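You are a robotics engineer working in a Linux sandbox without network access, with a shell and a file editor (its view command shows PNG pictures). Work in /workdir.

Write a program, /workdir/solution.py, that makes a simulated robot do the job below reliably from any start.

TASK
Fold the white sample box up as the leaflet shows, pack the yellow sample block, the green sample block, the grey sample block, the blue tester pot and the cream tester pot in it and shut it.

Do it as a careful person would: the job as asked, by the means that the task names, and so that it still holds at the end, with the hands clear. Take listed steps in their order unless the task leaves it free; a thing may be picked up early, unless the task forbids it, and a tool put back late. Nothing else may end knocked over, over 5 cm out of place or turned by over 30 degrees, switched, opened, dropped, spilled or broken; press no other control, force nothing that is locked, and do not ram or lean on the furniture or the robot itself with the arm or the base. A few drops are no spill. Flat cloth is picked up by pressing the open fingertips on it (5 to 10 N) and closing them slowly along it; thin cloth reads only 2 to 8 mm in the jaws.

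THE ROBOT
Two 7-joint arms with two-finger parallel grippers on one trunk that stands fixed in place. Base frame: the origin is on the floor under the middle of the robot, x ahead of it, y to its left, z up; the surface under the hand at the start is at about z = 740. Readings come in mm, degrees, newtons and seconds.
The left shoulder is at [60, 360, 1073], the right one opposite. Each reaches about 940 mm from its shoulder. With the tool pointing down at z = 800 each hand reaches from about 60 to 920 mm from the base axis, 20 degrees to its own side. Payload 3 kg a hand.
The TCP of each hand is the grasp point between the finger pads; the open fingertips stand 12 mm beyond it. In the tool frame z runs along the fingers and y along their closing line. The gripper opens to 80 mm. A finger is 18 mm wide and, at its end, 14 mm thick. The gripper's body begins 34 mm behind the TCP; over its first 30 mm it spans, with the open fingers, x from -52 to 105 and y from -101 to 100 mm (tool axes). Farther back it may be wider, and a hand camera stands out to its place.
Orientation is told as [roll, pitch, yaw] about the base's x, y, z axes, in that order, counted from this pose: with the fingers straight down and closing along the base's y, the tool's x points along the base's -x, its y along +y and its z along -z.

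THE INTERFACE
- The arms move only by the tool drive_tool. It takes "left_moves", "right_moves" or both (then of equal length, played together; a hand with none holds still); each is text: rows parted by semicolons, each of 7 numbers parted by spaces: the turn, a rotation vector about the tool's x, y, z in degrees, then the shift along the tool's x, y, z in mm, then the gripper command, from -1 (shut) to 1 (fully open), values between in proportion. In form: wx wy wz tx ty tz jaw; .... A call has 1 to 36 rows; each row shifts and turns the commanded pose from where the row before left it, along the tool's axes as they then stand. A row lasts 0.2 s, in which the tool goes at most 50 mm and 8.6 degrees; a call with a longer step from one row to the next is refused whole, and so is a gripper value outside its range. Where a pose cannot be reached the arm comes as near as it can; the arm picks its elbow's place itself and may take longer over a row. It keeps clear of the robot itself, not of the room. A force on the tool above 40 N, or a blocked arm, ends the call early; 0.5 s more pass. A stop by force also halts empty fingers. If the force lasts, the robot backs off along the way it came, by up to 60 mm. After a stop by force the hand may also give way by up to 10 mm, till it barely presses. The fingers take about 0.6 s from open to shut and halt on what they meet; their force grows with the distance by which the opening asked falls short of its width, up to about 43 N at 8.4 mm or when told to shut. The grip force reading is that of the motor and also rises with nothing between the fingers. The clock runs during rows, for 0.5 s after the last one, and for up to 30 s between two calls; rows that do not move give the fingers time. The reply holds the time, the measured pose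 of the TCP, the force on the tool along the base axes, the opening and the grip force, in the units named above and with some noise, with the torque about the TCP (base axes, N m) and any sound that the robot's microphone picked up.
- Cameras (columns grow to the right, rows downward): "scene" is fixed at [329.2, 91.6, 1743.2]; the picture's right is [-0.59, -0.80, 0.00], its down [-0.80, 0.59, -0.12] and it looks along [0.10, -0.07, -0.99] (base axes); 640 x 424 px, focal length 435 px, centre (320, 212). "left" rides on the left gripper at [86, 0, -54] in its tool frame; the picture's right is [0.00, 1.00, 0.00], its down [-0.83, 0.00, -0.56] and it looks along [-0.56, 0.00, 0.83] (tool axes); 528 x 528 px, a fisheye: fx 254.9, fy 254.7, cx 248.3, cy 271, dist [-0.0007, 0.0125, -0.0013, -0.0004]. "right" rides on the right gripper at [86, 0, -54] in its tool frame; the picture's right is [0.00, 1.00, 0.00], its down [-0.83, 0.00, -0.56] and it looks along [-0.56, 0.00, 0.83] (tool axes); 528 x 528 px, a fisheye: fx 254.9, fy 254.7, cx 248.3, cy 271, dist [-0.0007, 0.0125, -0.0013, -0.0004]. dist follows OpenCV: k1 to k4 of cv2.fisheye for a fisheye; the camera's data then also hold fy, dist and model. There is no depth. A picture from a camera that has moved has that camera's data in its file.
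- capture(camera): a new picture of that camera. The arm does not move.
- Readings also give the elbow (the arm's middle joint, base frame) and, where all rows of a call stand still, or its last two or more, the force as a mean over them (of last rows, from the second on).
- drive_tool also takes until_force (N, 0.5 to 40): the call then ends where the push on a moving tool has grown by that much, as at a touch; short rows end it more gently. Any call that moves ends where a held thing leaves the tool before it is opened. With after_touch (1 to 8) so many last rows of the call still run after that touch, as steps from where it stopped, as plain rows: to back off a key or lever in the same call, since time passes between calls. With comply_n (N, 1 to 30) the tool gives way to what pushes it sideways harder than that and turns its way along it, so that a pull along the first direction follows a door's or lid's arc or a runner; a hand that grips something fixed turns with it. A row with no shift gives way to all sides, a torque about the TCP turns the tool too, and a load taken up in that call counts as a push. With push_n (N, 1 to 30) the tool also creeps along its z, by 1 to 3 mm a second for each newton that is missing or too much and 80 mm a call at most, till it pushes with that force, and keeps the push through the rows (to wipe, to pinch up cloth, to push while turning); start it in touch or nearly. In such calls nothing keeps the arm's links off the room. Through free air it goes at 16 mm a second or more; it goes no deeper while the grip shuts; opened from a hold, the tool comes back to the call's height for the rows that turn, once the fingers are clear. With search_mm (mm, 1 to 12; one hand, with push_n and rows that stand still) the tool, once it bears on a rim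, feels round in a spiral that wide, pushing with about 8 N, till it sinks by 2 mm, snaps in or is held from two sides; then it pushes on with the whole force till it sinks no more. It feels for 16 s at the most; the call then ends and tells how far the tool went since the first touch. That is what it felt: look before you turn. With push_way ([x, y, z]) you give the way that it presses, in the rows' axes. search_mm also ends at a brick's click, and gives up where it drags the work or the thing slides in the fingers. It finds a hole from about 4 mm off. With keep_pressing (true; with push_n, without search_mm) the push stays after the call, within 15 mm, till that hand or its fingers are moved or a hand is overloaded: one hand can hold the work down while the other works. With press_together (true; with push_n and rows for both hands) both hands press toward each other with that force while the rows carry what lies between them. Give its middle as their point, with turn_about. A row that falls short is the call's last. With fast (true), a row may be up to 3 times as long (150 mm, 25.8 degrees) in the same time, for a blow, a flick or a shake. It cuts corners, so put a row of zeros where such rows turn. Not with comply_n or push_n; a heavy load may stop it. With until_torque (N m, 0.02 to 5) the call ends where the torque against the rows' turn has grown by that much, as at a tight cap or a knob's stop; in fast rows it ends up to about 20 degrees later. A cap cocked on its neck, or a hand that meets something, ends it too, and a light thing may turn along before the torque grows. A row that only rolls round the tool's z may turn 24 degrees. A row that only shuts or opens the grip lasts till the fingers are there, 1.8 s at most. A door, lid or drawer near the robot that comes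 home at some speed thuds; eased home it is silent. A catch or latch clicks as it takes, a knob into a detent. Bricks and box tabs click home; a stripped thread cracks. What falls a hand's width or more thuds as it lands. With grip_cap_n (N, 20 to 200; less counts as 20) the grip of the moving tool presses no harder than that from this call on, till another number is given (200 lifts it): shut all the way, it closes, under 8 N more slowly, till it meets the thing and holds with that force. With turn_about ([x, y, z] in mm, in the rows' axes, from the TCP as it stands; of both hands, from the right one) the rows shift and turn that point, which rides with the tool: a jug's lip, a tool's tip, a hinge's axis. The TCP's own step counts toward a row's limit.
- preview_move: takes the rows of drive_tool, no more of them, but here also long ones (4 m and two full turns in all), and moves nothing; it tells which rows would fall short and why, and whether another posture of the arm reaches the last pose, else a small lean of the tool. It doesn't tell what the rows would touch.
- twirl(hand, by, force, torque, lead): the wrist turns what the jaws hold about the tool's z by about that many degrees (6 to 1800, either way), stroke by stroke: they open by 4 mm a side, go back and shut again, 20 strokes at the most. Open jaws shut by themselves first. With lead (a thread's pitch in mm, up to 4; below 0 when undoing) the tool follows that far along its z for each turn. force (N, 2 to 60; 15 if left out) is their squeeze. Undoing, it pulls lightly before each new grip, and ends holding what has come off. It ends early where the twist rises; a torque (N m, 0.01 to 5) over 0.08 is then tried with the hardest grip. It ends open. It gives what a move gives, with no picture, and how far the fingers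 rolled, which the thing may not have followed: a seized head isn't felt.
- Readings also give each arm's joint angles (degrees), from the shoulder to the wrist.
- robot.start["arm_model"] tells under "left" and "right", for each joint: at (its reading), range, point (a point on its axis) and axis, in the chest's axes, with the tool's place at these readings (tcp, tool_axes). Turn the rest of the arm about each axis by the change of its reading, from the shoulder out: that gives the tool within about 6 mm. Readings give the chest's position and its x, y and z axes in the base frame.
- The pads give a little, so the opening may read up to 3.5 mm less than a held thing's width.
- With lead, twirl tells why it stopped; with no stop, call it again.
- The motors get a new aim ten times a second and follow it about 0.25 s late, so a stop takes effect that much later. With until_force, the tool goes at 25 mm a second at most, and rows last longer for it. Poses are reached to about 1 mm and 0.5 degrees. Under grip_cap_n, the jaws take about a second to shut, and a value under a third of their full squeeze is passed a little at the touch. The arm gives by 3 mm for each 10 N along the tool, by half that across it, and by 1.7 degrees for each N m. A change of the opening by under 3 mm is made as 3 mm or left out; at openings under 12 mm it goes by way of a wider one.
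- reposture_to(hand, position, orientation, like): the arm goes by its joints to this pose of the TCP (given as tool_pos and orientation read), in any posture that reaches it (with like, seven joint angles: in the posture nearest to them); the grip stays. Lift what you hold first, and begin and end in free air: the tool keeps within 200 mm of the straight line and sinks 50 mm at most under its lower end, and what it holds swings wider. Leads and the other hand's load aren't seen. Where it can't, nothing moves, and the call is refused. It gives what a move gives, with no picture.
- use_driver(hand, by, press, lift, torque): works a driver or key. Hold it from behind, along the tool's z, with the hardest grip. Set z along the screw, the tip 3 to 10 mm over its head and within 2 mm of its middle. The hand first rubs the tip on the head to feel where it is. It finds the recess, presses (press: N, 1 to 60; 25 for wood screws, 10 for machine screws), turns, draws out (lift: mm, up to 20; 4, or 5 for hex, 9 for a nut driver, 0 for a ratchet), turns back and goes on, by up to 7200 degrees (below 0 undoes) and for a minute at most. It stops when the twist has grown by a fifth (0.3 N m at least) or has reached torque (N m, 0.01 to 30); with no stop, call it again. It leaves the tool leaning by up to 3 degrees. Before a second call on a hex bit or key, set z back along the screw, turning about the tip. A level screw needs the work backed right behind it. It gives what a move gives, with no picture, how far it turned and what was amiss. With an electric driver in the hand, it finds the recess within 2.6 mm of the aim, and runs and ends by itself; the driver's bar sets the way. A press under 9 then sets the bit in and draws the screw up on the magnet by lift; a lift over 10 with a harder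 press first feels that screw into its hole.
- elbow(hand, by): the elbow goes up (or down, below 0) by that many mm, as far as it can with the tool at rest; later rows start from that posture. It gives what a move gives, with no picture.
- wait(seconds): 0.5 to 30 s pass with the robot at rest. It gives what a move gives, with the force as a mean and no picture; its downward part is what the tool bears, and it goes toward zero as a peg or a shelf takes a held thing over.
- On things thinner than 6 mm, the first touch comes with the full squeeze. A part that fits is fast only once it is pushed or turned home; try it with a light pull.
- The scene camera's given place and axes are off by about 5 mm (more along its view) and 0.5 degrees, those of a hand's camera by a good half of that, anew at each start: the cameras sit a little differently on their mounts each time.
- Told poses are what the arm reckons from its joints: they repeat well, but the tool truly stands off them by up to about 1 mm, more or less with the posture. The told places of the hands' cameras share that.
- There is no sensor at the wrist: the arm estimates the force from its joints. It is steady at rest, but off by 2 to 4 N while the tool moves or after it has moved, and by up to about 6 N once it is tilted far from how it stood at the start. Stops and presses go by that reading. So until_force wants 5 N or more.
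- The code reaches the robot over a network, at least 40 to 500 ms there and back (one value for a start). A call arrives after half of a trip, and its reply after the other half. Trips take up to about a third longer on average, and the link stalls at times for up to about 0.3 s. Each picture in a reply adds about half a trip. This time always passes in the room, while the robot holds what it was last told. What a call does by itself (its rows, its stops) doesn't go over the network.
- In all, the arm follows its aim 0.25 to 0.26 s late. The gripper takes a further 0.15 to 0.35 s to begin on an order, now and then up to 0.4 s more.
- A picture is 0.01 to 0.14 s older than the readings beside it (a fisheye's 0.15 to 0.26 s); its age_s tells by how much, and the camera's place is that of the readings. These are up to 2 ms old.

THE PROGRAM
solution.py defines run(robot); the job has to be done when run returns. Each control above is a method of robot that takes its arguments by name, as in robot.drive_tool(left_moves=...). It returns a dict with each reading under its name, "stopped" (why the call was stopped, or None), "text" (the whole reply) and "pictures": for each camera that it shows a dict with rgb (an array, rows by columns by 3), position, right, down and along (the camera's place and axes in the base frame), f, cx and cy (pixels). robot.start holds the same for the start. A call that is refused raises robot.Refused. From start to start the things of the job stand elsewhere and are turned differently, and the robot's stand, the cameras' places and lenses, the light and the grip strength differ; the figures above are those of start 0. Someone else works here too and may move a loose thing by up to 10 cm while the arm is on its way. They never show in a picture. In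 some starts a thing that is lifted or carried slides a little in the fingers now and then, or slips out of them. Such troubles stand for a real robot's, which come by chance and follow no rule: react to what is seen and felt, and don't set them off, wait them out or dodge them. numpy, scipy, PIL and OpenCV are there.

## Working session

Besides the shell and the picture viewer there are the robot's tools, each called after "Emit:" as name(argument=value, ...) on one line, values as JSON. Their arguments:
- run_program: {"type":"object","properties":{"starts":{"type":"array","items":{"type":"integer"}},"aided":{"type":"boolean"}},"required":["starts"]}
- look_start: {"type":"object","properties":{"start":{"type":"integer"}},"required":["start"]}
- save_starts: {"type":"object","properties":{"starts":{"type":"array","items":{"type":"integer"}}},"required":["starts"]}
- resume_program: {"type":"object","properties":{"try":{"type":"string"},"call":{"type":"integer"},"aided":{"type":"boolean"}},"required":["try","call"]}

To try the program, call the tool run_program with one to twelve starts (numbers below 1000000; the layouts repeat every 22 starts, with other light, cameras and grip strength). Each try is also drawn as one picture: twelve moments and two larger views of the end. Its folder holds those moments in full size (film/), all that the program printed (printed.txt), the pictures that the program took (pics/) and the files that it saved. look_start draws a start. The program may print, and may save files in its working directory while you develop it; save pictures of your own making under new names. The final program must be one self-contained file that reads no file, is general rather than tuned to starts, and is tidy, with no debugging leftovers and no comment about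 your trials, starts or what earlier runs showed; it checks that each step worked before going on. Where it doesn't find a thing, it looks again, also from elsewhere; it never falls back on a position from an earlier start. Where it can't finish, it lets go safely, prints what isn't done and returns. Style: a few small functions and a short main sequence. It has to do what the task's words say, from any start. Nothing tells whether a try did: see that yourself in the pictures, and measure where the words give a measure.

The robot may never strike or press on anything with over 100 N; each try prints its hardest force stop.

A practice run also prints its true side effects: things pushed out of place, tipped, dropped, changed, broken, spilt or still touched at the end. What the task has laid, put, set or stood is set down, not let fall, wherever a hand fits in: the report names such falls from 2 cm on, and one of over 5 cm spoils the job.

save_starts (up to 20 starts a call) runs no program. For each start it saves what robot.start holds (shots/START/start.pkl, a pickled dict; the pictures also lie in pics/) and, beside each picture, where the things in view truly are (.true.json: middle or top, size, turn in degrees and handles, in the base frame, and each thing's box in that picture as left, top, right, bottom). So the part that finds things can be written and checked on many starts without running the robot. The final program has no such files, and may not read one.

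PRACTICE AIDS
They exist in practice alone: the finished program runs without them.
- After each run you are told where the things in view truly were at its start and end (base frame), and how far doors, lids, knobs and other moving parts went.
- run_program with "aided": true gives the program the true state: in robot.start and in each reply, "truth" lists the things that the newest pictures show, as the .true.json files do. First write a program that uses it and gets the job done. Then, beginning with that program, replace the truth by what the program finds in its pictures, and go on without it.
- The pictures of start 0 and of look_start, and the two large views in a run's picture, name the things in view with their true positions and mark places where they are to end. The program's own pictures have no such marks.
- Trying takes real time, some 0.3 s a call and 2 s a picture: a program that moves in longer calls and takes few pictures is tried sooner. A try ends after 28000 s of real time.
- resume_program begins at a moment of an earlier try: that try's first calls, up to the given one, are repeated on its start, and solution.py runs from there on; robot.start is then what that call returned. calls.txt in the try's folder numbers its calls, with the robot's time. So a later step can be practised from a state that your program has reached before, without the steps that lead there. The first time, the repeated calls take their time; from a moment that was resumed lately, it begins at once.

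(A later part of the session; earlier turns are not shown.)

```bash
cd /workdir; cat > truth.py <<'E'
import json,glob
def load(s):
    T={}
    for c in ('scene','left','right'):
        for t in json.load(open(f'/workdir/shots/{s}/pics/000_{c}.true.json'))['things']:
            T.setdefault(t['name'],t)
    return T
E
python3 -c "
from truth import *
import pickle
for s in range(40):
    T=load(s)
    d=pickle.load(open(f'shots/{s}/start.pkl','rb'))
    b=T['white sample box']; i=T.get('white sample box inside',{})
    L=T.get('leaflet',{})
    print(s,b['centre'],b['size'],b['yaw'],i.get('size'),'leaf',L.get('centre'),L.get('yaw'),d['chest position'],d['left_tool_pos'],d['right_tool_pos'])
    print('    ',[(n.split()[0],T[n]['centre'],T[n]['size']) for n in T if 'block' in n or 'pot' in n])
names=set()
for s in range(40): names|=set(load(s))
print(names)
"
```

```text
0 [379.0, 91.0, 742.0] [163.0, 163.0, 3.0] -19.0 [136.0, 126.0] leaf [811.0, 24.0, 873.0] -94.0 [-0.1, 0.1, 1073.0] [568.3, 350.2, 1066.5] [641.9, -188.3, 1031.6]
     [('yellow', [633.0, 239.0, 749.0], [40.0, 55.0, 18.0]), ('green', [595.0, 147.0, 749.0], [40.0, 55.0, 18.0]), ('grey', [646.0, 64.0, 749.0], [40.0, 55.0, 18.0]), ('blue', [531.0, -122.0, 749.0], [42.0, 42.0, 19.0]), ('cream', [524.0, -201.0, 749.0], [42.0, 42.0, 19.0])]
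1 [734.0, 64.0, 742.0] [163.0, 163.0, 3.0] 164.0 [136.0, 126.0] leaf [356.0, 133.0, 873.0] 85.0 [-0.0, 0.0, 1073.1] [575.1, 307.8, 976.7] [630.6, -197.2, 1025.3]
     [('yellow', [447.0, -153.0, 749.0], [40.0, 55.0, 18.0]), ('green', [523.0, 6.0, 749.0], [40.0, 55.0, 18.0]), ('grey', [545.0, 124.0, 749.0], [40.0, 55.0, 18.0]), ('blue', [599.0, 259.0, 749.0], [42.0, 42.0, 19.0]), ('cream', [594.0, 326.0, 749.0], [42.0, 42.0, 19.0])]
2 [434.0, 49.0, 741.0] [163.0, 163.0, 3.0] 159.0 [136.0, 126.0] leaf [797.0, -22.0, 873.0] -87.0 [-0.0, -0.0, 1073.0] [599.7, 314.7, 982.3] [633.5, -254.4, 1028.7]
     [('yellow', [598.0, 226.0, 749.0], [40.0, 55.0, 18.0]), ('green', [634.0, 76.0, 749.0], [40.0, 55.0, 18.0]), ('grey', [620.0, -25.0, 749.0], [40.0, 55.0, 18.0]), ('blue', [584.0, -123.0, 749.0], [42.0, 42.0, 19.0]), ('cream', [573.0, -242.0, 749.0], [42.0, 42.0, 19.0])]
3 [486.0, 22.0, 741.0] [163.0, 163.0, 3.0] 144.0 [136.0, 126.0] leaf None None [0.1, 0.2, 1073.0] [507.9, 186.6, 1004.3] [567.9, -244.9, 991.0]
     [('yellow', [742.0, 110.0, 749.0], [40.0, 55.0, 18.0]), ('green', [730.0, 204.0, 749.0], [40.0, 55.0, 18.0]), ('grey', [719.0, -5.0, 749.0], [40.0, 55.0, 18.0]), ('blue', [659.0, -102.0, 749.0], [42.0, 42.0, 19.0]), ('cream', [739.0, -187.0, 749.0], [42.0, 42.0, 19.0])]
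4 [427.0, 6.0, 742.0] [163.0, 163.0, 3.0] -2.0 [136.0, 126.0] leaf None None [-0.0, -0.0, 1073.1] [498.2, 209.1, 985.0] [552.9, -214.5, 1077.4]
     [('yellow', [610.0, 242.0, 749.0], [40.0, 55.0, 18.0]), ('green', [634.0, 125.0, 749.0], [40.0, 55.0, 18.0]), ('grey', [612.0, -97.0, 749.0], [40.0, 55.0, 18.0]), ('blue', [544.0, -192.0, 749.0], [42.0, 42.0, 19.0]), ('cream', [615.0, -207.0, 749.0], [42.0, 42.0, 19.0])]
5 [734.0, 27.0, 741.0] [163.0, 163.0, 3.0] 0.0 [136.0, 126.0] leaf None None [-0.1, 0.0, 1073.0] [632.0, 270.5, 1035.8] [596.5, -226.6, 1033.0]
     [('yellow', [583.0, -51.0, 751.0], [40.0, 55.0, 18.0]), ('green', [710.0, -228.0, 749.0], [40.0, 55.0, 18.0]), ('grey', [569.0, 22.0, 749.0], [40.0, 55.0, 18.0]), ('blue', [587.0, 103.0, 751.0], [42.0, 42.0, 19.0]), ('cream', [622.0, 237.0, 752.0], [42.0, 42.0, 19.0])]
6 [532.0, 50.0, 742.0] [163.0, 163.0, 3.0] -165.0 [136.0, 126.0] leaf None None [-0.1, 0.1, 1073.0] [532.2, 201.6, 984.0] [633.3, -268.6, 1014.0]
     [('yellow', [744.0, 86.0, 749.0], [40.0, 55.0, 18.0]), ('green', [801.0, -147.0, 749.0], [40.0, 55.0, 18.0]), ('grey', [732.0, -31.0, 749.0], [40.0, 55.0, 18.0]), ('blue', [650.0, 302.0, 749.0], [42.0, 42.0, 19.0]), ('cream', [716.0, -276.0, 749.0], [42.0, 42.0, 19.0])]
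7 [373.0, 95.0, 742.0] [163.0, 163.0, 3.0] -168.0 [136.0, 126.0] leaf None None [-0.3, 0.1, 1072.9] [565.3, 401.8, 1057.7] [582.5, -221.7, 1073.0]
     [('yellow', [601.0, 215.0, 749.0], [40.0, 55.0, 18.0]), ('green', [534.0, 200.0, 749.0], [40.0, 55.0, 18.0]), ('grey', [624.0, 109.0, 749.0], [40.0, 55.0, 18.0]), ('blue', [557.0, -221.0, 749.0], [42.0, 42.0, 19.0]), ('cream', [618.0, -63.0, 749.0], [42.0, 42.0, 19.0])]
8 [487.0, -58.0, 741.0] [163.0, 163.0, 3.0] 142.0 [136.0, 126.0] leaf None None [-0.2, 0.0, 1072.9] [508.6, 182.9, 1053.9] [618.4, -305.7, 1058.9]
     [('yellow', [636.0, 175.0, 749.0], [40.0, 55.0, 18.0]), ('green', [730.0, 164.0, 749.0], [40.0, 55.0, 18.0]), ('grey', [748.0, 33.0, 749.0], [40.0, 55.0, 18.0]), ('blue', [732.0, -163.0, 749.0], [42.0, 42.0, 19.0]), ('cream', [602.0, -266.0, 749.0], [42.0, 42.0, 19.0])]
9 [386.0, 73.0, 742.0] [163.0, 163.0, 3.0] -13.0 [136.0, 126.0] leaf [799.0, 65.0, 873.0] -85.0 [-0.1, -0.1, 1072.9] [598.8, 310.1, 991.9] [555.6, -169.5, 1044.2]
     [('yellow', [600.0, 171.0, 749.0], [40.0, 55.0, 18.0]), ('green', [632.0, 78.0, 749.0], [40.0, 55.0, 18.0]), ('grey', [586.0, -35.0, 749.0], [40.0, 55.0, 18.0]), ('blue', [586.0, -149.0, 749.0], [42.0, 42.0, 19.0]), ('cream', [474.0, -211.0, 749.0], [42.0, 42.0, 19.0])]
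10 [376.0, -17.0, 741.0] [163.0, 163.0, 3.0] -155.0 [136.0, 126.0] leaf None None [-0.1, 0.0, 1073.1] [570.7, 259.8, 1068.7] [510.1, -304.0, 992.7]
     [('yellow', [672.0, 229.0, 749.0], [40.0, 55.0, 18.0]), ('green', [604.0, 63.0, 749.0], [40.0, 55.0, 18.0]), ('grey', [632.0, -96.0, 749.0], [40.0, 55.0, 18.0]), ('blue', [638.0, -170.0, 749.0], [42.0, 42.0, 19.0]), ('cream', [632.0, -273.0, 749.0], [42.0, 42.0, 19.0])]
11 [461.0, 41.0, 741.0] [163.0, 163.0, 3.0] 154.0 [136.0, 126.0] leaf None None [-0.1, -0.2, 1072.8] [524.7, 177.3, 1050.5] [543.9, -209.5, 995.7]
     [('yellow', [668.0, 218.0, 749.0], [40.0, 55.0, 18.0]), ('green', [668.0, 98.0, 749.0], [40.0, 55.0, 18.0]), ('grey', [688.0, -5.0, 749.0], [40.0, 55.0, 18.0]), ('blue', [661.0, -265.0, 749.0], [42.0, 42.0, 19.0]), ('cream', [640.0, -79.0, 749.0], [42.0, 42.0, 19.0])]
12 [732.0, 26.0, 742.0] [163.0, 163.0, 3.0] -2.0 [136.0, 126.0] leaf [352.0, -15.0, 873.0] 98.0 [-0.1, -0.1, 1073.0] [445.4, 192.6, 986.5] [458.7, -286.9, 1061.5]
     [('yellow', [525.0, -194.0, 749.0], [40.0, 55.0, 18.0]), ('green', [525.0, -114.0, 749.0], [40.0, 55.0, 18.0]), ('grey', [551.0, 153.0, 749.0], [40.0, 55.0, 18.0]), ('blue', [604.0, -347.0, 749.0], [42.0, 42.0, 19.0]), ('cream', [532.0, 12.0, 749.0], [42.0, 42.0, 19.0])]
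13 [710.0, -209.0, 742.0] [163.0, 163.0, 3.0] 9.0 [136.0, 126.0] leaf [349.0, 36.0, 873.0] 92.0 [-0.1, -0.1, 1073.0] [624.7, 126.6, 987.3] [607.0, -300.0, 1049.7]
     [('yellow', [417.0, -244.0, 749.0], [40.0, 55.0, 18.0]), ('green', [511.0, -93.0, 749.0], [40.0, 55.0, 18.0]), ('grey', [542.0, 260.0, 749.0], [40.0, 55.0, 18.0]), ('blue', [503.0, 3.0, 749.0], [42.0, 42.0, 19.0]), ('cream', [523.0, 122.0, 749.0], [42.0, 42.0, 19.0])]
14 [455.0, 200.0, 742.0] [163.0, 163.0, 3.0] -170.0 [136.0, 126.0] leaf [823.0, 0.0, 873.0] -89.0 [0.0, 0.1, 1073.1] [531.2, 307.0, 1046.9] [635.9, -159.0, 998.0]
     [('yellow', [669.0, 190.0, 749.0], [40.0, 55.0, 18.0]), ('green', [636.0, 106.0, 749.0], [40.0, 55.0, 18.0]), ('grey', [667.0, -13.0, 749.0], [40.0, 55.0, 18.0]), ('blue', [554.0, -249.0, 749.0], [42.0, 42.0, 19.0]), ('cream', [601.0, -166.0, 749.0], [42.0, 42.0, 19.0])]
15 [457.0, -129.0, 742.0] [163.0, 163.0, 3.0] -179.0 [136.0, 126.0] leaf None None [0.1, -0.1, 1073.1] [580.8, 246.3, 1047.3] [570.0, -344.1, 1022.4]
     [('yellow', [658.0, 69.0, 749.0], [40.0, 55.0, 18.0]), ('green', [716.0, 214.0, 749.0], [40.0, 55.0, 18.0]), ('grey', [743.0, -74.0, 749.0], [40.0, 55.0, 18.0]), ('blue', [537.0, 134.0, 749.0], [42.0, 42.0, 19.0]), ('cream', [659.0, -257.0, 749.0], [42.0, 42.0, 19.0])]
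16 [470.0, 126.0, 741.0] [163.0, 163.0, 3.0] -161.0 [136.0, 126.0] leaf [829.0, -31.0, 873.0] -94.0 [0.1, 0.0, 1073.0] [472.6, 293.3, 1045.6] [664.0, -208.0, 975.1]
     [('yellow', [630.0, 253.0, 749.0], [40.0, 55.0, 18.0]), ('green', [816.0, 247.0, 749.0], [40.0, 55.0, 18.0]), ('grey', [635.0, -34.0, 752.0], [40.0, 55.0, 18.0]), ('blue', [654.0, -265.0, 749.0], [42.0, 42.0, 19.0]), ('cream', [674.0, -187.0, 749.0], [42.0, 42.0, 19.0])]
17 [432.0, -18.0, 742.0] [163.0, 163.0, 3.0] -157.0 [136.0, 126.0] leaf None None [-0.0, 0.2, 1073.0] [551.9, 282.8, 1000.8] [649.4, -221.5, 993.5]
     [('yellow', [678.0, 219.0, 749.0], [40.0, 55.0, 18.0]), ('green', [594.0, 139.0, 749.0], [40.0, 55.0, 18.0]), ('grey', [670.0, 30.0, 749.0], [40.0, 55.0, 18.0]), ('blue', [678.0, -103.0, 749.0], [42.0, 42.0, 19.0]), ('cream', [681.0, -223.0, 749.0], [42.0, 42.0, 19.0])]
18 [427.0, -85.0, 741.0] [163.0, 163.0, 3.0] -159.0 [136.0, 126.0] leaf None None [-0.1, -0.1, 1073.3] [522.7, 212.1, 1008.3] [468.0, -270.7, 1042.2]
     [('yellow', [581.0, 208.0, 749.0], [40.0, 55.0, 18.0]), ('green', [618.0, 45.0, 749.0], [40.0, 55.0, 18.0]), ('grey', [636.0, -85.0, 749.0], [40.0, 55.0, 18.0]), ('blue', [648.0, -169.0, 749.0], [42.0, 42.0, 19.0]), ('cream', [660.0, -244.0, 749.0], [42.0, 42.0, 19.0])]
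19 [456.0, 62.0, 742.0] [163.0, 163.0, 3.0] -15.0 [136.0, 126.0] leaf None None [-0.1, 0.1, 1072.9] [499.2, 260.1, 1004.8] [503.3, -167.0, 1072.4]
     [('yellow', [719.0, 262.0, 749.0], [40.0, 55.0, 18.0]), ('green', [674.0, 175.0, 749.0], [40.0, 55.0, 18.0]), ('grey', [629.0, -9.0, 749.0], [40.0, 55.0, 18.0]), ('blue', [610.0, -144.0, 749.0], [42.0, 42.0, 19.0]), ('cream', [682.0, -265.0, 749.0], [42.0, 42.0, 19.0])]
20 [744.0, 167.0, 742.0] [163.0, 163.0, 3.0] -10.0 [136.0, 126.0] leaf [351.0, 144.0, 873.0] 93.0 [-0.0, -0.2, 1073.1] [407.8, 315.2, 993.2] [515.8, -133.1, 1034.7]
     [('yellow', [533.0, 152.0, 749.0], [40.0, 55.0, 18.0]), ('green', [572.0, 378.0, 749.0], [40.0, 55.0, 18.0]), ('grey', [531.0, -108.0, 749.0], [40.0, 55.0, 18.0]), ('blue', [504.0, 32.0, 749.0], [42.0, 42.0, 19.0]), ('cream', [535.0, 237.0, 749.0], [42.0, 42.0, 19.0])]
21 [441.0, -51.0, 741.0] [163.0, 163.0, 3.0] 159.0 [136.0, 126.0] leaf None None [0.1, 0.0, 1073.0] [656.1, 230.4, 993.4] [542.6, -314.2, 1015.2]
     [('yellow', [570.0, 179.0, 749.0], [40.0, 55.0, 18.0]), ('green', [633.0, 22.0, 751.0], [40.0, 55.0, 18.0]), ('grey', [620.0, -140.0, 749.0], [40.0, 55.0, 18.0]), ('blue', [590.0, -207.0, 749.0], [42.0, 42.0, 19.0]), ('cream', [626.0, 102.0, 749.0], [42.0, 42.0, 19.0])]
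22 [379.0, 91.0, 742.0] [163.0, 163.0, 3.0] -19.0 [136.0, 126.0] leaf [811.0, 24.0, 873.0] -94.0 [-0.1, 0.0, 1073.1] [631.7, 270.5, 1079.1] [600.0, -235.6, 1003.2]
     [('yellow', [633.0, 239.0, 749.0], [40.0, 55.0, 18.0]), ('green', [595.0, 147.0, 749.0], [40.0, 55.0, 18.0]), ('grey', [646.0, 64.0, 749.0], [40.0, 55.0, 18.0]), ('blue', [531.0, -122.0, 749.0], [42.0, 42.0, 19.0]), ('cream', [524.0, -201.0, 749.0], [42.0, 42.0, 19.0])]
23 [734.0, 65.0, 742.0] [163.0, 163.0, 3.0] 164.0 [136.0, 126.0] leaf [356.0, 133.0, 873.0] 85.0 [0.0, -0.0, 1073.1] [504.0, 291.2, 1008.6] [555.9, -172.4, 982.2]
     [('yellow', [447.0, -153.0, 749.0], [40.0, 55.0, 18.0]), ('green', [523.0, 7.0, 749.0], [40.0, 55.0, 18.0]), ('grey', [545.0, 124.0, 749.0], [40.0, 55.0, 18.0]), ('blue', [599.0, 259.0, 749.0], [42.0, 42.0, 19.0]), ('cream', [594.0, 326.0, 749.0], [42.0, 42.0, 19.0])]
24 [434.0, 49.0, 741.0] [163.0, 163.0, 3.0] 159.0 [136.0, 126.0] leaf None None [0.0, 0.0, 1073.0] [556.5, 238.2, 1003.2] [577.9, -284.2, 1043.9]
     [('yellow', [598.0, 226.0, 749.0], [40.0, 55.0, 18.0]), ('green', [634.0, 76.0, 749.0], [40.0, 55.0, 18.0]), ('grey', [620.0, -25.0, 749.0], [40.0, 55.0, 18.0]), ('blue', [584.0, -123.0, 749.0], [42.0, 42.0, 19.0]), ('cream', [573.0, -242.0, 749.0], [42.0, 42.0, 19.0])]
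25 [486.0, 22.0, 741.0] [163.0, 163.0, 3.0] 144.0 [136.0, 126.0] leaf None None [0.1, -0.0, 1073.1] [627.6, 298.9, 980.0] [619.5, -210.5, 1001.0]
     [('yellow', [742.0, 110.0, 749.0], [40.0, 55.0, 18.0]), ('green', [730.0, 204.0, 749.0], [40.0, 55.0, 18.0]), ('grey', [719.0, -5.0, 749.0], [40.0, 55.0, 18.0]), ('blue', [659.0, -102.0, 749.0], [42.0, 42.0, 19.0]), ('cream', [739.0, -187.0, 749.0], [42.0, 42.0, 19.0])]
26 [427.0, 6.0, 742.0] [163.0, 163.0, 3.0] -2.0 [136.0, 126.0] leaf [784.0, -42.0, 873.0] -91.0 [-0.1, -0.0, 1072.9] [608.9, 313.2, 1023.1] [578.7, -241.5, 1074.5]
     [('yellow', [610.0, 243.0, 749.0], [40.0, 55.0, 18.0]), ('green', [633.0, 125.0, 749.0], [40.0, 55.0, 18.0]), ('grey', [612.0, -97.0, 749.0], [40.0, 55.0, 18.0]), ('blue', [544.0, -192.0, 749.0], [42.0, 42.0, 19.0]), ('cream', [615.0, -207.0, 749.0], [42.0, 42.0, 19.0])]
27 [734.0, 27.0, 741.0] [163.0, 163.0, 3.0] 0.0 [136.0, 126.0] leaf [407.0, 29.0, 873.0] 98.0 [0.0, -0.0, 1073.1] [555.7, 206.9, 974.7] [561.8, -224.5, 1047.9]
     [('yellow', [583.0, -51.0, 751.0], [40.0, 55.0, 18.0]), ('green', [710.0, -228.0, 749.0], [40.0, 55.0, 18.0]), ('grey', [569.0, 22.0, 749.0], [40.0, 55.0, 18.0]), ('blue', [587.0, 103.0, 751.0], [42.0, 42.0, 19.0]), ('cream', [622.0, 237.0, 752.0], [42.0, 42.0, 19.0])]
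28 [532.0, 50.0, 742.0] [163.0, 163.0, 3.0] -165.0 [136.0, 126.0] leaf None None [-0.1, -0.0, 1073.1] [473.3, 198.8, 1022.0] [464.2, -221.2, 1081.9]
     [('yellow', [744.0, 86.0, 749.0], [40.0, 55.0, 18.0]), ('green', [801.0, -148.0, 749.0], [40.0, 55.0, 18.0]), ('grey', [732.0, -32.0, 749.0], [40.0, 55.0, 18.0]), ('blue', [650.0, 302.0, 749.0], [42.0, 42.0, 19.0]), ('cream', [715.0, -276.0, 749.0], [42.0, 42.0, 19.0])]
29 [373.0, 95.0, 742.0] [163.0, 163.0, 3.0] -168.0 [136.0, 126.0] leaf None None [0.0, -0.1, 1073.1] [594.8, 319.8, 1076.8] [517.1, -111.1, 1051.6]
     [('yellow', [601.0, 215.0, 749.0], [40.0, 55.0, 18.0]), ('green', [534.0, 200.0, 749.0], [40.0, 55.0, 18.0]), ('grey', [624.0, 109.0, 749.0], [40.0, 55.0, 18.0]), ('blue', [557.0, -221.0, 749.0], [42.0, 42.0, 19.0]), ('cream', [618.0, -63.0, 749.0], [42.0, 42.0, 19.0])]
30 [487.0, -58.0, 741.0] [163.0, 163.0, 3.0] 142.0 [136.0, 126.0] leaf [912.0, 57.0, 873.0] -90.0 [-0.1, -0.1, 1072.9] [660.9, 210.0, 1021.9] [570.4, -304.7, 989.7]
     [('yellow', [636.0, 175.0, 749.0], [40.0, 55.0, 18.0]), ('green', [730.0, 164.0, 749.0], [40.0, 55.0, 18.0]), ('grey', [748.0, 34.0, 749.0], [40.0, 55.0, 18.0]), ('blue', [732.0, -162.0, 749.0], [42.0, 42.0, 19.0]), ('cream', [602.0, -266.0, 749.0], [42.0, 42.0, 19.0])]
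31 [386.0, 73.0, 742.0] [163.0, 163.0, 3.0] -13.0 [136.0, 126.0] leaf None None [-0.1, 0.0, 1072.9] [519.0, 279.2, 1045.7] [627.8, -229.3, 1054.6]
     [('yellow', [600.0, 171.0, 749.0], [40.0, 55.0, 18.0]), ('green', [632.0, 78.0, 749.0], [40.0, 55.0, 18.0]), ('grey', [586.0, -35.0, 749.0], [40.0, 55.0, 18.0]), ('blue', [586.0, -149.0, 749.0], [42.0, 42.0, 19.0]), ('cream', [474.0, -211.0, 749.0], [42.0, 42.0, 19.0])]
32 [376.0, -17.0, 741.0] [163.0, 163.0, 3.0] -155.0 [136.0, 126.0] leaf None None [-0.1, 0.0, 1072.9] [586.0, 153.4, 997.4] [466.8, -235.7, 1057.2]
     [('yellow', [672.0, 228.0, 749.0], [40.0, 55.0, 18.0]), ('green', [604.0, 63.0, 749.0], [40.0, 55.0, 18.0]), ('grey', [632.0, -96.0, 749.0], [40.0, 55.0, 18.0]), ('blue', [638.0, -170.0, 749.0], [42.0, 42.0, 19.0]), ('cream', [632.0, -273.0, 749.0], [42.0, 42.0, 19.0])]
33 [461.0, 41.0, 741.0] [163.0, 163.0, 3.0] 154.0 [136.0, 126.0] leaf [850.0, 45.0, 873.0] -89.0 [-0.0, -0.2, 1072.9] [632.2, 219.4, 1014.3] [550.2, -200.0, 1061.6]
     [('yellow', [668.0, 218.0, 749.0], [40.0, 55.0, 18.0]), ('green', [668.0, 98.0, 749.0], [40.0, 55.0, 18.0]), ('grey', [688.0, -5.0, 749.0], [40.0, 55.0, 18.0]), ('blue', [661.0, -265.0, 749.0], [42.0, 42.0, 19.0]), ('cream', [640.0, -79.0, 749.0], [42.0, 42.0, 19.0])]
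34 [732.0, 26.0, 742.0] [163.0, 163.0, 3.0] -2.0 [136.0, 126.0] leaf [352.0, -15.0, 873.0] 98.0 [0.0, 0.1, 1073.1] [525.6, 173.0, 1030.4] [537.5, -251.2, 1060.7]
     [('yellow', [525.0, -194.0, 749.0], [40.0, 55.0, 18.0]), ('green', [525.0, -114.0, 749.0], [40.0, 55.0, 18.0]), ('grey', [551.0, 153.0, 749.0], [40.0, 55.0, 18.0]), ('blue', [604.0, -347.0, 749.0], [42.0, 42.0, 19.0]), ('cream', [532.0, 13.0, 749.0], [42.0, 42.0, 19.0])]
35 [710.0, -209.0, 742.0] [163.0, 163.0, 3.0] 9.0 [136.0, 126.0] leaf [349.0, 36.0, 873.0] 92.0 [0.1, 0.1, 1073.0] [482.9, 188.7, 1033.3] [541.3, -282.4, 1076.9]
     [('yellow', [417.0, -244.0, 749.0], [40.0, 55.0, 18.0]), ('green', [511.0, -93.0, 749.0], [40.0, 55.0, 18.0]), ('grey', [542.0, 260.0, 749.0], [40.0, 55.0, 18.0]), ('blue', [503.0, 3.0, 749.0], [42.0, 42.0, 19.0]), ('cream', [523.0, 122.0, 749.0], [42.0, 42.0, 19.0])]
36 [455.0, 200.0, 742.0] [163.0, 163.0, 3.0] -170.0 [136.0, 126.0] leaf None None [0.2, 0.0, 1072.9] [491.8, 314.7, 999.6] [578.0, -172.6, 992.5]
     [('yellow', [669.0, 190.0, 749.0], [40.0, 55.0, 18.0]), ('green', [636.0, 106.0, 749.0], [40.0, 55.0, 18.0]), ('grey', [667.0, -13.0, 749.0], [40.0, 55.0, 18.0]), ('blue', [554.0, -249.0, 749.0], [42.0, 42.0, 19.0]), ('cream', [601.0, -166.0, 749.0], [42.0, 42.0, 19.0])]
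37 [457.0, -129.0, 742.0] [163.0, 163.0, 3.0] -179.0 [136.0, 126.0] leaf None None [0.0, -0.0, 1072.9] [513.2, 183.2, 991.3] [556.9, -248.3, 1080.5]
     [('yellow', [658.0, 68.0, 749.0], [40.0, 55.0, 18.0]), ('green', [716.0, 213.0, 749.0], [40.0, 55.0, 18.0]), ('grey', [743.0, -74.0, 749.0], [40.0, 55.0, 18.0]), ('blue', [537.0, 134.0, 749.0], [42.0, 42.0, 19.0]), ('cream', [658.0, -258.0, 749.0], [42.0, 42.0, 19.0])]
38 [470.0, 126.0, 741.0] [163.0, 163.0, 3.0] -161.0 [136.0, 126.0] leaf None None [0.1, -0.0, 1072.9] [544.6, 241.6, 1072.1] [527.0, -139.3, 1011.1]
     [('yellow', [630.0, 253.0, 749.0], [40.0, 55.0, 18.0]), ('green', [816.0, 247.0, 749.0], [40.0, 55.0, 18.0]), ('grey', [635.0, -34.0, 752.0], [40.0, 55.0, 18.0]), ('blue', [654.0, -265.0, 749.0], [42.0, 42.0, 19.0]), ('cream', [674.0, -187.0, 749.0], [42.0, 42.0, 19.0])]
39 [432.0, -18.0, 742.0] [163.0, 163.0, 3.0] -157.0 [136.0, 126.0] leaf None None [0.0, 0.2, 1072.9] [545.9, 204.6, 990.3] [593.3, -266.1, 1036.8]
     [('yellow', [678.0, 219.0, 749.0], [40.0, 55.0, 18.0]), ('green', [594.0, 139.0, 749.0], [40.0, 55.0, 18.0]), ('grey', [670.0, 30.0, 749.0], [40.0, 55.0, 18.0]), ('blue', [678.0, -103.0, 749.0], [42.0, 42.0, 19.0]), ('cream', [681.0, -223.0, 749.0], [42.0, 42.0, 19.0])]
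{'white sample box lid flap', 'white sample box right side', 'white sample box front wall', 'white sample box left back ear', 'white sample box wall top', 'white sample box right back ear', 'white sample box right front ear', 'white sample box', 'cream tester pot', 'white sample box inside', 'white sample box left front ear', 'yellow sample block', 'blue tester pot', 'white sample box lid', 'white sample box left side', 'green sample block', 'white sample box back wall', 'white sample box right lid wing', 'white sample box left lid wing', 'orange scrap tray', 'white sample box inner wall', 'grey sample block', 'sprayer pump barrel', 'leaflet', 'utility room door lever', 'worn piston seal'}
```

```bash
cd /workdir; python3 -c "
from truth import *
import numpy as np, collections
P=collections.defaultdict(list)
for s in range(40):
    T=load(s)
    b=T['white sample box']; a=np.radians(b['yaw']); c=np.array(b['centre'])
    R=np.array([[np.cos(a),-np.sin(a),0],[np.sin(a),np.cos(a),0],[0,0,1]])
    for n,t in T.items():
        if 'pivot' in t and 'sample box' in n:
            f=lambda p: R.T@(np.array(p)-[c[0],c[1],740])
            P[n].append((f(t['centre']),f(t['pivot']),R.T@np.array(t['axis']),f(t['handles'][0]) if 'handles' in t else np.zeros(3),t['shut_open'],t['now']))
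np.set_printoptions(precision=1,suppress=True)
for n,v in sorted(P.items()):
    print(n,len(v),'centre',np.mean([x[0] for x in v],0),'pivot',np.mean([x[1] for x in v],0),'axis',np.mean([x[2] for x in v],0),'handle',np.mean([x[3] for x in v],0),v[0][4],[x[5] for x in v][:6])
"
python3 - <<'E'
import cv2, pickle, numpy as np
ims=[]
for s in range(18,24):
    d=pickle.load(open(f'/workdir/shots/{s}/start.pkl','rb'))
    im=d['pictures']['scene']['rgb'][:,:,::-1].copy()
    cv2.putText(im,str(s),(5,25),0,0.9,(0,0,255),2)
    ims.append(im)
cv2.imwrite('/workdir/v/all18.png',np.vstack([np.hstack(ims[:3]),np.hstack(ims[3:])]))
for s in range(40):
    d=pickle.load(open(f'/workdir/shots/{s}/start.pkl','rb'))
    p=d['pictures']['scene']
    print(s,p['position'],p['along'],p['f'],{k:d['pictures']['left'][k] for k in ('f','cx','cy','model') if k in d['pictures']['left']}, d['pictures']['left']['rgb'].shape,p['rgb'].shape, np.round(d['pictures']['left']['position']-d['left_tool_pos'],1), d['pictures']['left']['along'])
E
```

```text
white sample box back wall 20 centre [ -0.  105.1   1.6] pivot [-0.1 81.4  1.6] axis [ 1. -0.  0.] handle [0. 0. 0.] [90.0, 0.0] [-0.1, 0.0, -0.1, -0.0, -0.0, -0.1]
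white sample box front wall 18 centre [  -0.  -105.4    1.5] pivot [  0.1 -81.8   1.5] axis [-1.  0.  0.] handle [0. 0. 0.] [90.0, 0.0] [-0.0, -0.0, 0.0, -0.0, -0.0, 0.0]
white sample box inner wall 23 centre [  -0.1 -158.9    1.5] pivot [  -0.2 -135.4    1.5] axis [-1.  0.  0.] handle [  -0.  -173.9    1. ] [90.0, 0.0] [0.0, 0.0, -0.0, -0.0, 0.0, -0.0]
white sample box left back ear 25 centre [-104.8  104.6    1.5] pivot [-105.7   78.2    1.5] axis [ 1. -0.  0.] handle [-95.3 124.6   1.6] [90.0, 0.0] [0.0, -0.0, 0.0, -0.0, 0.0, 0.0]
white sample box left front ear 27 centre [-105.2 -107.5    1.5] pivot [-105.9  -78.3    1.5] axis [-1.  0.  0.] handle [ -95.5 -130.3    1.6] [90.0, 0.0] [-0.0, -0.0, 0.0, 0.0, 0.0, -0.0]
white sample box left lid wing 36 centre [-95.  208.2   1. ] pivot [-77.  205.2   1. ] axis [0. 1. 0.] handle [-108.   218.8    1. ] [90.0, 0.0] [0.0, 0.0, 0.0, 0.0, 0.0, -0.0]
white sample box left side 24 centre [-105.2   -0.2    1.6] pivot [-81.5  -0.2   1.6] axis [0. 1. 0.] handle [0. 0. 0.] [90.0, 0.0] [-0.0, -0.0, -0.0, 0.0, -0.0, -0.0]
white sample box lid 32 centre [  0.1 205.1   1. ] pivot [  0.1 128.3   1. ] axis [ 1. -0.  0.] handle [0. 0. 0.] [90.0, 0.0] [0.1, 0.1, 0.1, 0.0, 0.1, 0.1]
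white sample box lid flap 28 centre [  0.3 300.5   1. ] pivot [  0.3 281.3   1. ] axis [ 1. -0.  0.] handle [  0.5 312.4   1. ] [90.0, 0.0] [-0.0, -0.0, -0.0, 0.0, -0.0, -0.0]
white sample box right back ear 13 centre [105.2 104.3   1.7] pivot [105.7  77.8   1.7] axis [ 1. -0.  0.] handle [101.1 124.5   1.7] [90.0, 0.0] [-0.0, -0.0, -0.0, 0.0, -0.0, 0.0]
white sample box right front ear 18 centre [ 104.9 -107.5    1.6] pivot [105.7 -78.3   1.6] axis [-1.  0.  0.] handle [ 100.6 -130.3    1.6] [90.0, 0.0] [0.0, 0.0, -0.0, -0.0, 0.0, 0.0]
white sample box right lid wing 20 centre [ 95.6 207.8   1. ] pivot [ 77.3 205.2   1. ] axis [-0. -1.  0.] handle [108.4 218.6   1. ] [90.0, 0.0] [0.0, 0.0, 0.0, 0.0, 0.0, 0.0]
white sample box right side 7 centre [105.1  -0.3   1.7] pivot [81.5 -0.1  1.7] axis [-0. -1.  0.] handle [0. 0. 0.] [90.0, 0.0] [-0.0, 0.0, -0.0, 0.0, -0.0, -0.0]
white sample box wall top 21 centre [   0.1 -132.2    1.5] pivot [   0.1 -128.8    1.5] axis [-1.  0.  0.] handle [0. 0. 0.] [90.0, 0.0] [0.0, -0.0, -0.0, -0.0, 0.0, -0.0]
0 [ 329.2   91.6 1743.2] [ 0.0999 -0.074  -0.9922] 435.1 {'f': 254.9, 'cx': 248.3, 'cy': 271.0, 'model': 'fisheye'} (528, 528, 3) (424, 640, 3) [-86.6  -0.3  53.9] [ 5.625e-01  5.000e-04 -8.268e-01]
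1 [ 993.4  165.7 1674.2] [-0.3515 -0.1195 -0.9285] 536.2 {'f': 254.9, 'cx': 248.3, 'cy': 271.0, 'model': 'fisheye'} (528, 528, 3) (424, 640, 3) [-86.1   0.3  54. ] [ 5.603e-01  2.000e-04 -8.283e-01]
2 [ 295.9  149.2 1707.5] [ 0.2214 -0.24   -0.9452] 499.7 {'f': 254.9, 'cx': 248.3, 'cy': 271.0, 'model': 'fisheye'} (528, 528, 3) (424, 640, 3) [-86.   -0.6  53.7] [ 5.620e-01  6.000e-04 -8.271e-01]
3 [ 293.1  622.6 1409.7] [ 0.2667 -0.712  -0.6496] 582.5 {'f': 254.9, 'cx': 248.3, 'cy': 271.0, 'model': 'fisheye'} (528, 528, 3) (424, 640, 3) [-86.3  -0.2  53.8] [ 0.5632 -0.0009 -0.8263]
4 [ 260.4  152.8 1726. ] [ 0.2473 -0.1971 -0.9487] 558.4 {'f': 254.9, 'cx': 248.3, 'cy': 271.0, 'model': 'fisheye'} (528, 528, 3) (424, 640, 3) [-86.2  -0.1  53.8] [ 0.5634  0.0015 -0.8262]
5 [1017.9  158.2 1656.7] [-0.3371 -0.2117 -0.9174] 508.1 {'f': 254.9, 'cx': 248.3, 'cy': 271.0, 'model': 'fisheye'} (528, 528, 3) (424, 640, 3) [-86.1   0.3  53.6] [ 5.630e-01  8.000e-04 -8.265e-01]
6 [ 347.4 -257.5 2049.9] [ 0.2108  0.2185 -0.9528] 582.5 {'f': 254.9, 'cx': 248.3, 'cy': 271.0, 'model': 'fisheye'} (528, 528, 3) (424, 640, 3) [-86.    0.   54.2] [ 0.5626  0.0024 -0.8267]
7 [ 151.2  176.4 1718.6] [ 0.3269 -0.1117 -0.9384] 462.2 {'f': 254.9, 'cx': 248.3, 'cy': 271.0, 'model': 'fisheye'} (528, 528, 3) (424, 640, 3) [-86.2  -0.3  53.9] [ 5.630e-01  6.000e-04 -8.265e-01]
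8 [ 182.9 -163.3 1717.4] [ 0.3479  0.1248 -0.9292] 423.9 {'f': 254.9, 'cx': 248.3, 'cy': 271.0, 'model': 'fisheye'} (528, 528, 3) (424, 640, 3) [-86.4  -0.4  53.5] [ 0.5618 -0.001  -0.8273]
9 [ 227.1   51.5 1724.7] [ 0.2211 -0.0447 -0.9742] 455.4 {'f': 254.9, 'cx': 248.3, 'cy': 271.0, 'model': 'fisheye'} (528, 528, 3) (424, 640, 3) [-85.9   0.   53.8] [ 5.623e-01  5.000e-04 -8.270e-01]
10 [ 284.7  -29.  1756.3] [ 0.1382 -0.0037 -0.9904] 457.2 {'f': 254.9, 'cx': 248.3, 'cy': 271.0, 'model': 'fisheye'} (528, 528, 3) (424, 640, 3) [-86.    0.1  53.9] [ 0.5622  0.001  -0.827 ]
11 [ 334.   -22.  1718.9] [ 0.1731  0.0173 -0.9848] 472.5 {'f': 254.9, 'cx': 248.3, 'cy': 271.0, 'model': 'fisheye'} (528, 528, 3) (424, 640, 3) [-86.1   0.6  53.8] [ 5.617e-01 -4.000e-04 -8.273e-01]
12 [ 826.5  148.5 1751.8] [-0.2055 -0.1869 -0.9607] 398.2 {'f': 254.9, 'cx': 248.3, 'cy': 271.0, 'model': 'fisheye'} (528, 528, 3) (424, 640, 3) [-85.9   0.1  53.1] [ 5.620e-01 -5.000e-04 -8.271e-01]
13 [ 867.8 -288.5 1727.4] [-0.1882  0.2501 -0.9498] 427.3 {'f': 254.9, 'cx': 248.3, 'cy': 271.0, 'model': 'fisheye'} (528, 528, 3) (424, 640, 3) [-86.3   0.4  53.8] [ 0.563   0.0009 -0.8265]
14 [ 216.5   50.3 1722.7] [ 0.2908  0.0215 -0.9565] 556.6 {'f': 254.9, 'cx': 248.3, 'cy': 271.0, 'model': 'fisheye'} (528, 528, 3) (424, 640, 3) [-86.1  -0.2  53.7] [ 0.5627  0.0009 -0.8267]
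15 [ 209.4 -109.9 1747.4] [ 0.3247  0.0058 -0.9458] 490.3 {'f': 254.9, 'cx': 248.3, 'cy': 271.0, 'model': 'fisheye'} (528, 528, 3) (424, 640, 3) [-86.6  -0.3  53.6] [ 5.619e-01 -4.000e-04 -8.273e-01]
16 [ 262.7 -647.4 1374.9] [ 0.2642  0.7675 -0.584 ] 564.8 {'f': 254.9, 'cx': 248.3, 'cy': 271.0, 'model': 'fisheye'} (528, 528, 3) (424, 640, 3) [-86.1   0.3  53.8] [ 5.622e-01  3.000e-04 -8.271e-01]
17 [  44.4   19.4 2025.7] [ 0.3558 -0.0382 -0.9338] 582.5 {'f': 254.9, 'cx': 248.3, 'cy': 271.0, 'model': 'fisheye'} (528, 528, 3) (424, 640, 3) [-86.8   0.3  53.7] [ 5.634e-01 -2.000e-04 -8.262e-01]
18 [ 292.2   27.9 1736. ] [ 0.2269 -0.1828 -0.9566] 462.1 {'f': 254.9, 'cx': 248.3, 'cy': 271.0, 'model': 'fisheye'} (528, 528, 3) (424, 640, 3) [-86.3   0.3  53.9] [ 5.636e-01 -1.000e-04 -8.261e-01]
19 [ 187.9  -42.2 1752.1] [ 0.3363  0.1033 -0.9361] 567.1 {'f': 254.9, 'cx': 248.3, 'cy': 271.0, 'model': 'fisheye'} (528, 528, 3) (424, 640, 3) [-87.3  -0.3  53.4] [ 5.624e-01  4.000e-04 -8.268e-01]
20 [ 851.7   83.  1728.7] [-0.1877  0.041  -0.9814] 446.5 {'f': 254.9, 'cx': 248.3, 'cy': 271.0, 'model': 'fisheye'} (528, 528, 3) (424, 640, 3) [-86.    0.4  53.6] [ 5.618e-01  6.000e-04 -8.273e-01]
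21 [ 201.7  682.1 1163.5] [ 0.3479 -0.868  -0.3544] 582.5 {'f': 254.9, 'cx': 248.3, 'cy': 271.0, 'model': 'fisheye'} (528, 528, 3) (424, 640, 3) [-86.2  -0.5  53.7] [ 5.631e-01  2.000e-04 -8.264e-01]
22 [ 280.3   57.9 1733.2] [ 0.1629  0.0233 -0.9864] 441.0 {'f': 254.9, 'cx': 248.3, 'cy': 271.0, 'model': 'fisheye'} (528, 528, 3) (424, 640, 3) [-86.3  -0.1  53.8] [ 5.613e-01 -6.000e-04 -8.276e-01]
23 [ 876.9  163.7 1709.6] [-0.2236 -0.0754 -0.9718] 495.7 {'f': 254.9, 'cx': 248.3, 'cy': 271.0, 'model': 'fisheye'} (528, 528, 3) (424, 640, 3) [-86.3  -0.3  53.8] [ 0.5621  0.0015 -0.8271]
24 [ 178.3 -186.9 1644.3] [ 0.3124  0.1935 -0.93  ] 477.4 {'f': 254.9, 'cx': 248.3, 'cy': 271.0, 'model': 'fisheye'} (528, 528, 3) (424, 640, 3) [-86.6   0.1  54.1] [ 0.5618 -0.0018 -0.8272]
25 [  58.3  104.3 2029.9] [ 0.3916 -0.0948 -0.9152] 582.5 {'f': 254.9, 'cx': 248.3, 'cy': 271.0, 'model': 'fisheye'} (528, 528, 3) (424, 640, 3) [-86.2  -0.5  53.9] [ 5.628e-01  3.000e-04 -8.266e-01]
26 [ 147.8   -7.9 1695.6] [ 0.3358  0.0453 -0.9409] 549.9 {'f': 254.9, 'cx': 248.3, 'cy': 271.0, 'model': 'fisheye'} (528, 528, 3) (424, 640, 3) [-86.4   0.1  54.1] [ 5.621e-01  6.000e-04 -8.270e-01]
27 [ 917.1 -108.5 1680.1] [-0.1887  0.1603 -0.9689] 432.7 {'f': 254.9, 'cx': 248.3, 'cy': 271.0, 'model': 'fisheye'} (528, 528, 3) (424, 640, 3) [-86.1  -0.3  54. ] [ 5.627e-01  4.000e-04 -8.266e-01]
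28 [ 362.7  -98.9 1718.4] [ 0.2658  0.0599 -0.9622] 465.7 {'f': 254.9, 'cx': 248.3, 'cy': 271.0, 'model': 'fisheye'} (528, 528, 3) (424, 640, 3) [-86.2   0.3  53.9] [ 5.625e-01 -2.000e-04 -8.268e-01]
29 [  99.7  135.3 1683.6] [ 0.3666 -0.0788 -0.927 ] 483.5 {'f': 254.9, 'cx': 248.3, 'cy': 271.0, 'model': 'fisheye'} (528, 528, 3) (424, 640, 3) [-86.5  -0.3  53.9] [ 5.624e-01  6.000e-04 -8.269e-01]
30 [ 254.9   27.6 1740.4] [ 0.305  -0.0769 -0.9492] 522.0 {'f': 254.9, 'cx': 248.3, 'cy': 271.0, 'model': 'fisheye'} (528, 528, 3) (424, 640, 3) [-86.2   0.3  53.4] [ 0.5616 -0.001  -0.8274]
31 [ 250.5  -21.5 1735.4] [ 0.2076  0.0647 -0.9761] 477.2 {'f': 254.9, 'cx': 248.3, 'cy': 271.0, 'model': 'fisheye'} (528, 528, 3) (424, 640, 3) [-85.9  -0.4  54.2] [ 0.5611  0.0012 -0.8278]
32 [ 127.9   -4.6 1715.1] [ 0.3319 -0.0477 -0.9421] 475.5 {'f': 254.9, 'cx': 248.3, 'cy': 271.0, 'model': 'fisheye'} (528, 528, 3) (424, 640, 3) [-85.7  -0.1  53.8] [ 0.5599  0.0011 -0.8286]
33 [ 201.9   32.4 1681.1] [ 0.3295 -0.0548 -0.9426] 499.2 {'f': 254.9, 'cx': 248.3, 'cy': 271.0, 'model': 'fisheye'} (528, 528, 3) (424, 640, 3) [-86.    0.   53.7] [ 5.625e-01  1.000e-04 -8.268e-01]
34 [ 988.5  124.3 1716.1] [-0.3405 -0.1245 -0.932 ] 498.4 {'f': 254.9, 'cx': 248.3, 'cy': 271.0, 'model': 'fisheye'} (528, 528, 3) (424, 640, 3) [-86.5  -0.3  53.9] [ 5.637e-01  1.000e-04 -8.259e-01]
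35 [ 985.7  -70.2 1724.2] [-0.3191  0.0709 -0.9451] 485.8 {'f': 254.9, 'cx': 248.3, 'cy': 271.0, 'model': 'fisheye'} (528, 528, 3) (424, 640, 3) [-86.2  -0.7  54.2] [ 0.5618  0.0014 -0.8273]
36 [ 129.1  118.4 1688.3] [ 0.3862 -0.0698 -0.9198] 521.2 {'f': 254.9, 'cx': 248.3, 'cy': 271.0, 'model': 'fisheye'} (528, 528, 3) (424, 640, 3) [-86.4   0.1  53.9] [ 5.618e-01  1.000e-04 -8.272e-01]
37 [ 401.7   47.4 1781.5] [ 0.1644 -0.0803 -0.9831] 512.3 {'f': 254.9, 'cx': 248.3, 'cy': 271.0, 'model': 'fisheye'} (528, 528, 3) (424, 640, 3) [-86.4  -0.2  53.5] [ 5.615e-01 -1.000e-04 -8.275e-01]
38 [ 220.4   35.8 1707.9] [ 0.3054  0.0269 -0.9518] 544.8 {'f': 254.9, 'cx': 248.3, 'cy': 271.0, 'model': 'fisheye'} (528, 528, 3) (424, 640, 3) [-86.3  -0.3  54.1] [ 0.5611  0.     -0.8277]
39 [ 167.6  -84.3 1709. ] [ 0.348   0.0315 -0.937 ] 499.2 {'f': 254.9, 'cx': 248.3, 'cy': 271.0, 'model': 'fisheye'} (528, 528, 3) (424, 640, 3) [-86.    0.6  53.8] [ 0.5639 -0.0049 -0.8258]
```

View /workdir/v/all18.png

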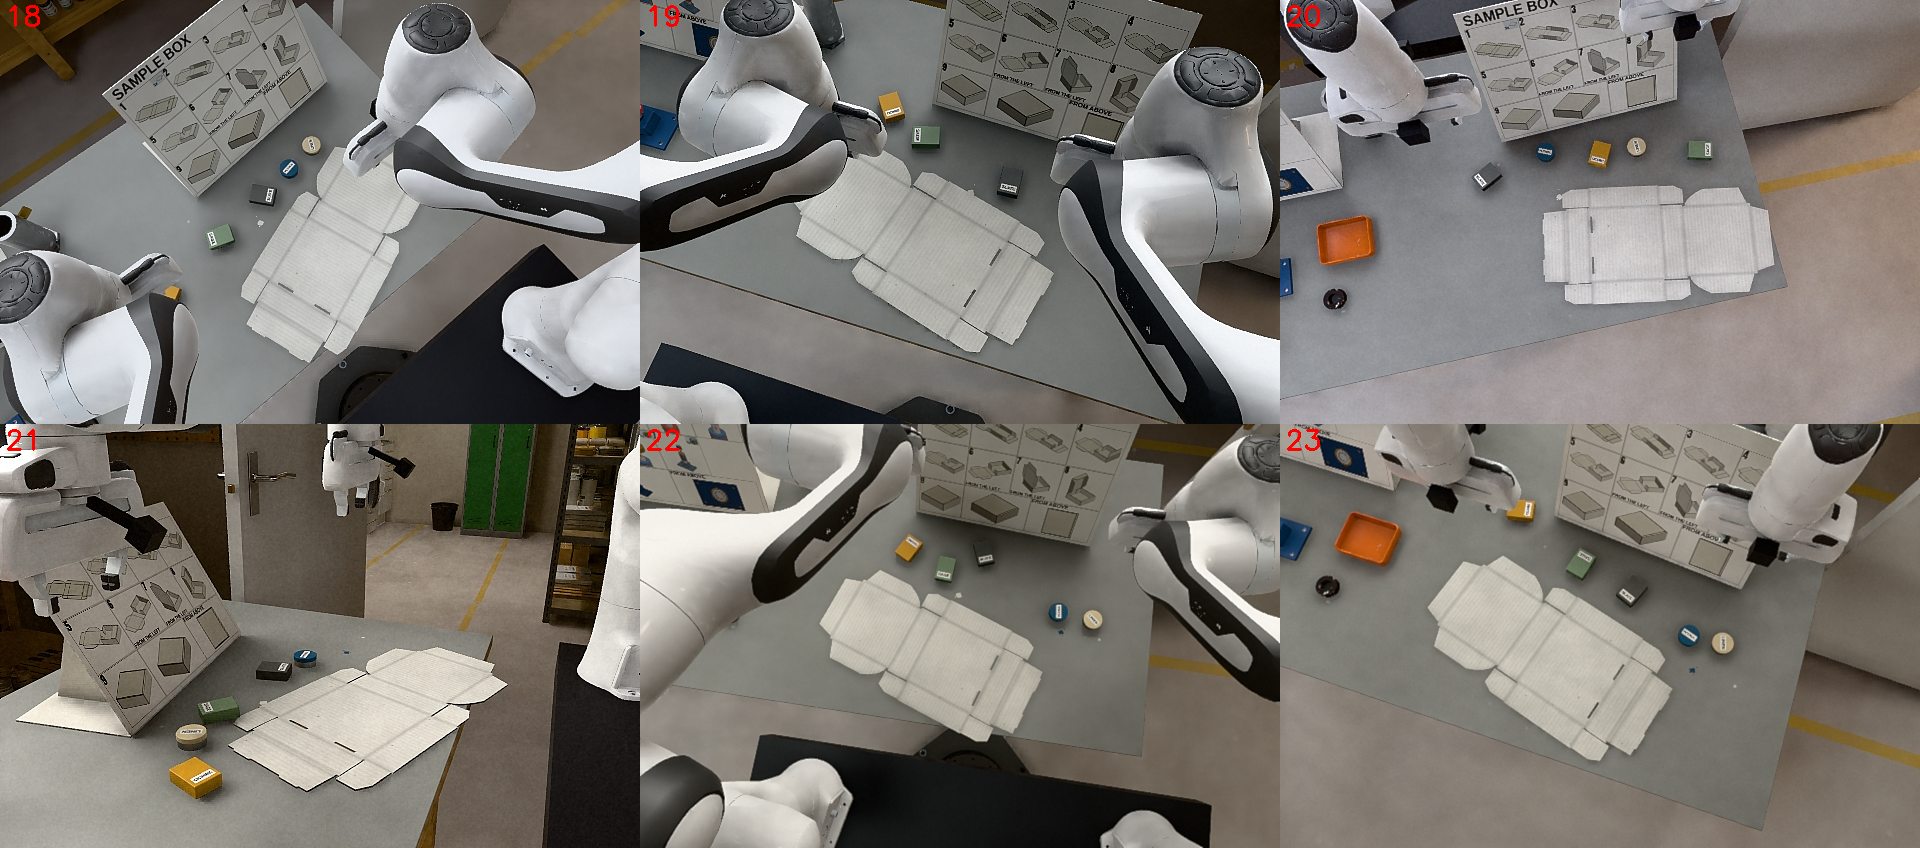

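```bash
mkdir -p /workdir/dev; cd /workdir/dev; cat > base.py <<'E'
import numpy as np
import cv2
from scipy.spatial.transform import Rotation as Rot

DOWN = np.diag([-1.0, 1.0, -1.0])


def rot(axis, deg):
    return Rot.from_rotvec(np.asarray(axis, float) * np.radians(deg)).as_matrix()


def ori(rpy):
    return Rot.from_euler('xyz', rpy, degrees=True).as_matrix() @ DOWN


class Rig:
    def __init__(self, robot):
        self.robot = robot
        self.last = robot.start
        self.jaw = {h: robot.start[h + '_gripper_width'] for h in ('left', 'right')}

    def pose(self, h):
        return np.array(self.last[h + '_tool_pos'], float), ori(self.last[h + '_orientation'])

    def rows(self, h, p, R, n, jaw):
        p0, R0 = self.pose(h)
        rv = Rot.from_matrix(R0.T @ R).as_rotvec()
        out = []
        Rk = R0
        for k in range(n):
            t = Rk.T @ (np.asarray(p) - p0) / n
            out.append(list(np.degrees(rv) / n) + list(t) + [jaw / 40 - 1])
            Rk = Rk @ Rot.from_rotvec(rv / n).as_matrix()
        return out

    def go(self, h, p, R=None, jaw=None, step=45, **kw):
        p0, R0 = self.pose(h)
        R = R0 if R is None else R
        if jaw is not None:
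            self.jaw[h] = jaw
        a = np.degrees(Rot.from_matrix(R0.T @ R).magnitude())
        n = int(max(1, np.ceil(np.linalg.norm(p - p0) / step), np.ceil(a / 8)))
        rows = self.rows(h, p, R, n, self.jaw[h])
        txt = ';'.join(' '.join('%.3f' % v for v in r) for r in rows)
        self.last = self.robot.drive_tool(**{h + '_moves': txt}, **kw)
        return self.last
E
cat > t1.py <<'E'
def run(robot):
    g = Rig(robot)
    g.go('left', [450, 450, 1100])
    for y in (130, 24, -80):
        for x,z in ((690,1000),(620,900)):
            r = g.go('right', [x, y, z], ori([0, -30, 0]))
            print(r['text'], list(r['pictures']))
            robot.capture(camera='right')
    g.go('right', [500, -100, 950], ori([0, 0, 0]))
    for p in ([400,20,900],[420,120,900],[470,280,900]):
        g.go('right', p, ori([0, 20, 0]))
        robot.capture(camera='right')
    robot.capture(camera='scene')
E
cat base.py t1.py > ../solution.py
```

```text
(no output)
```

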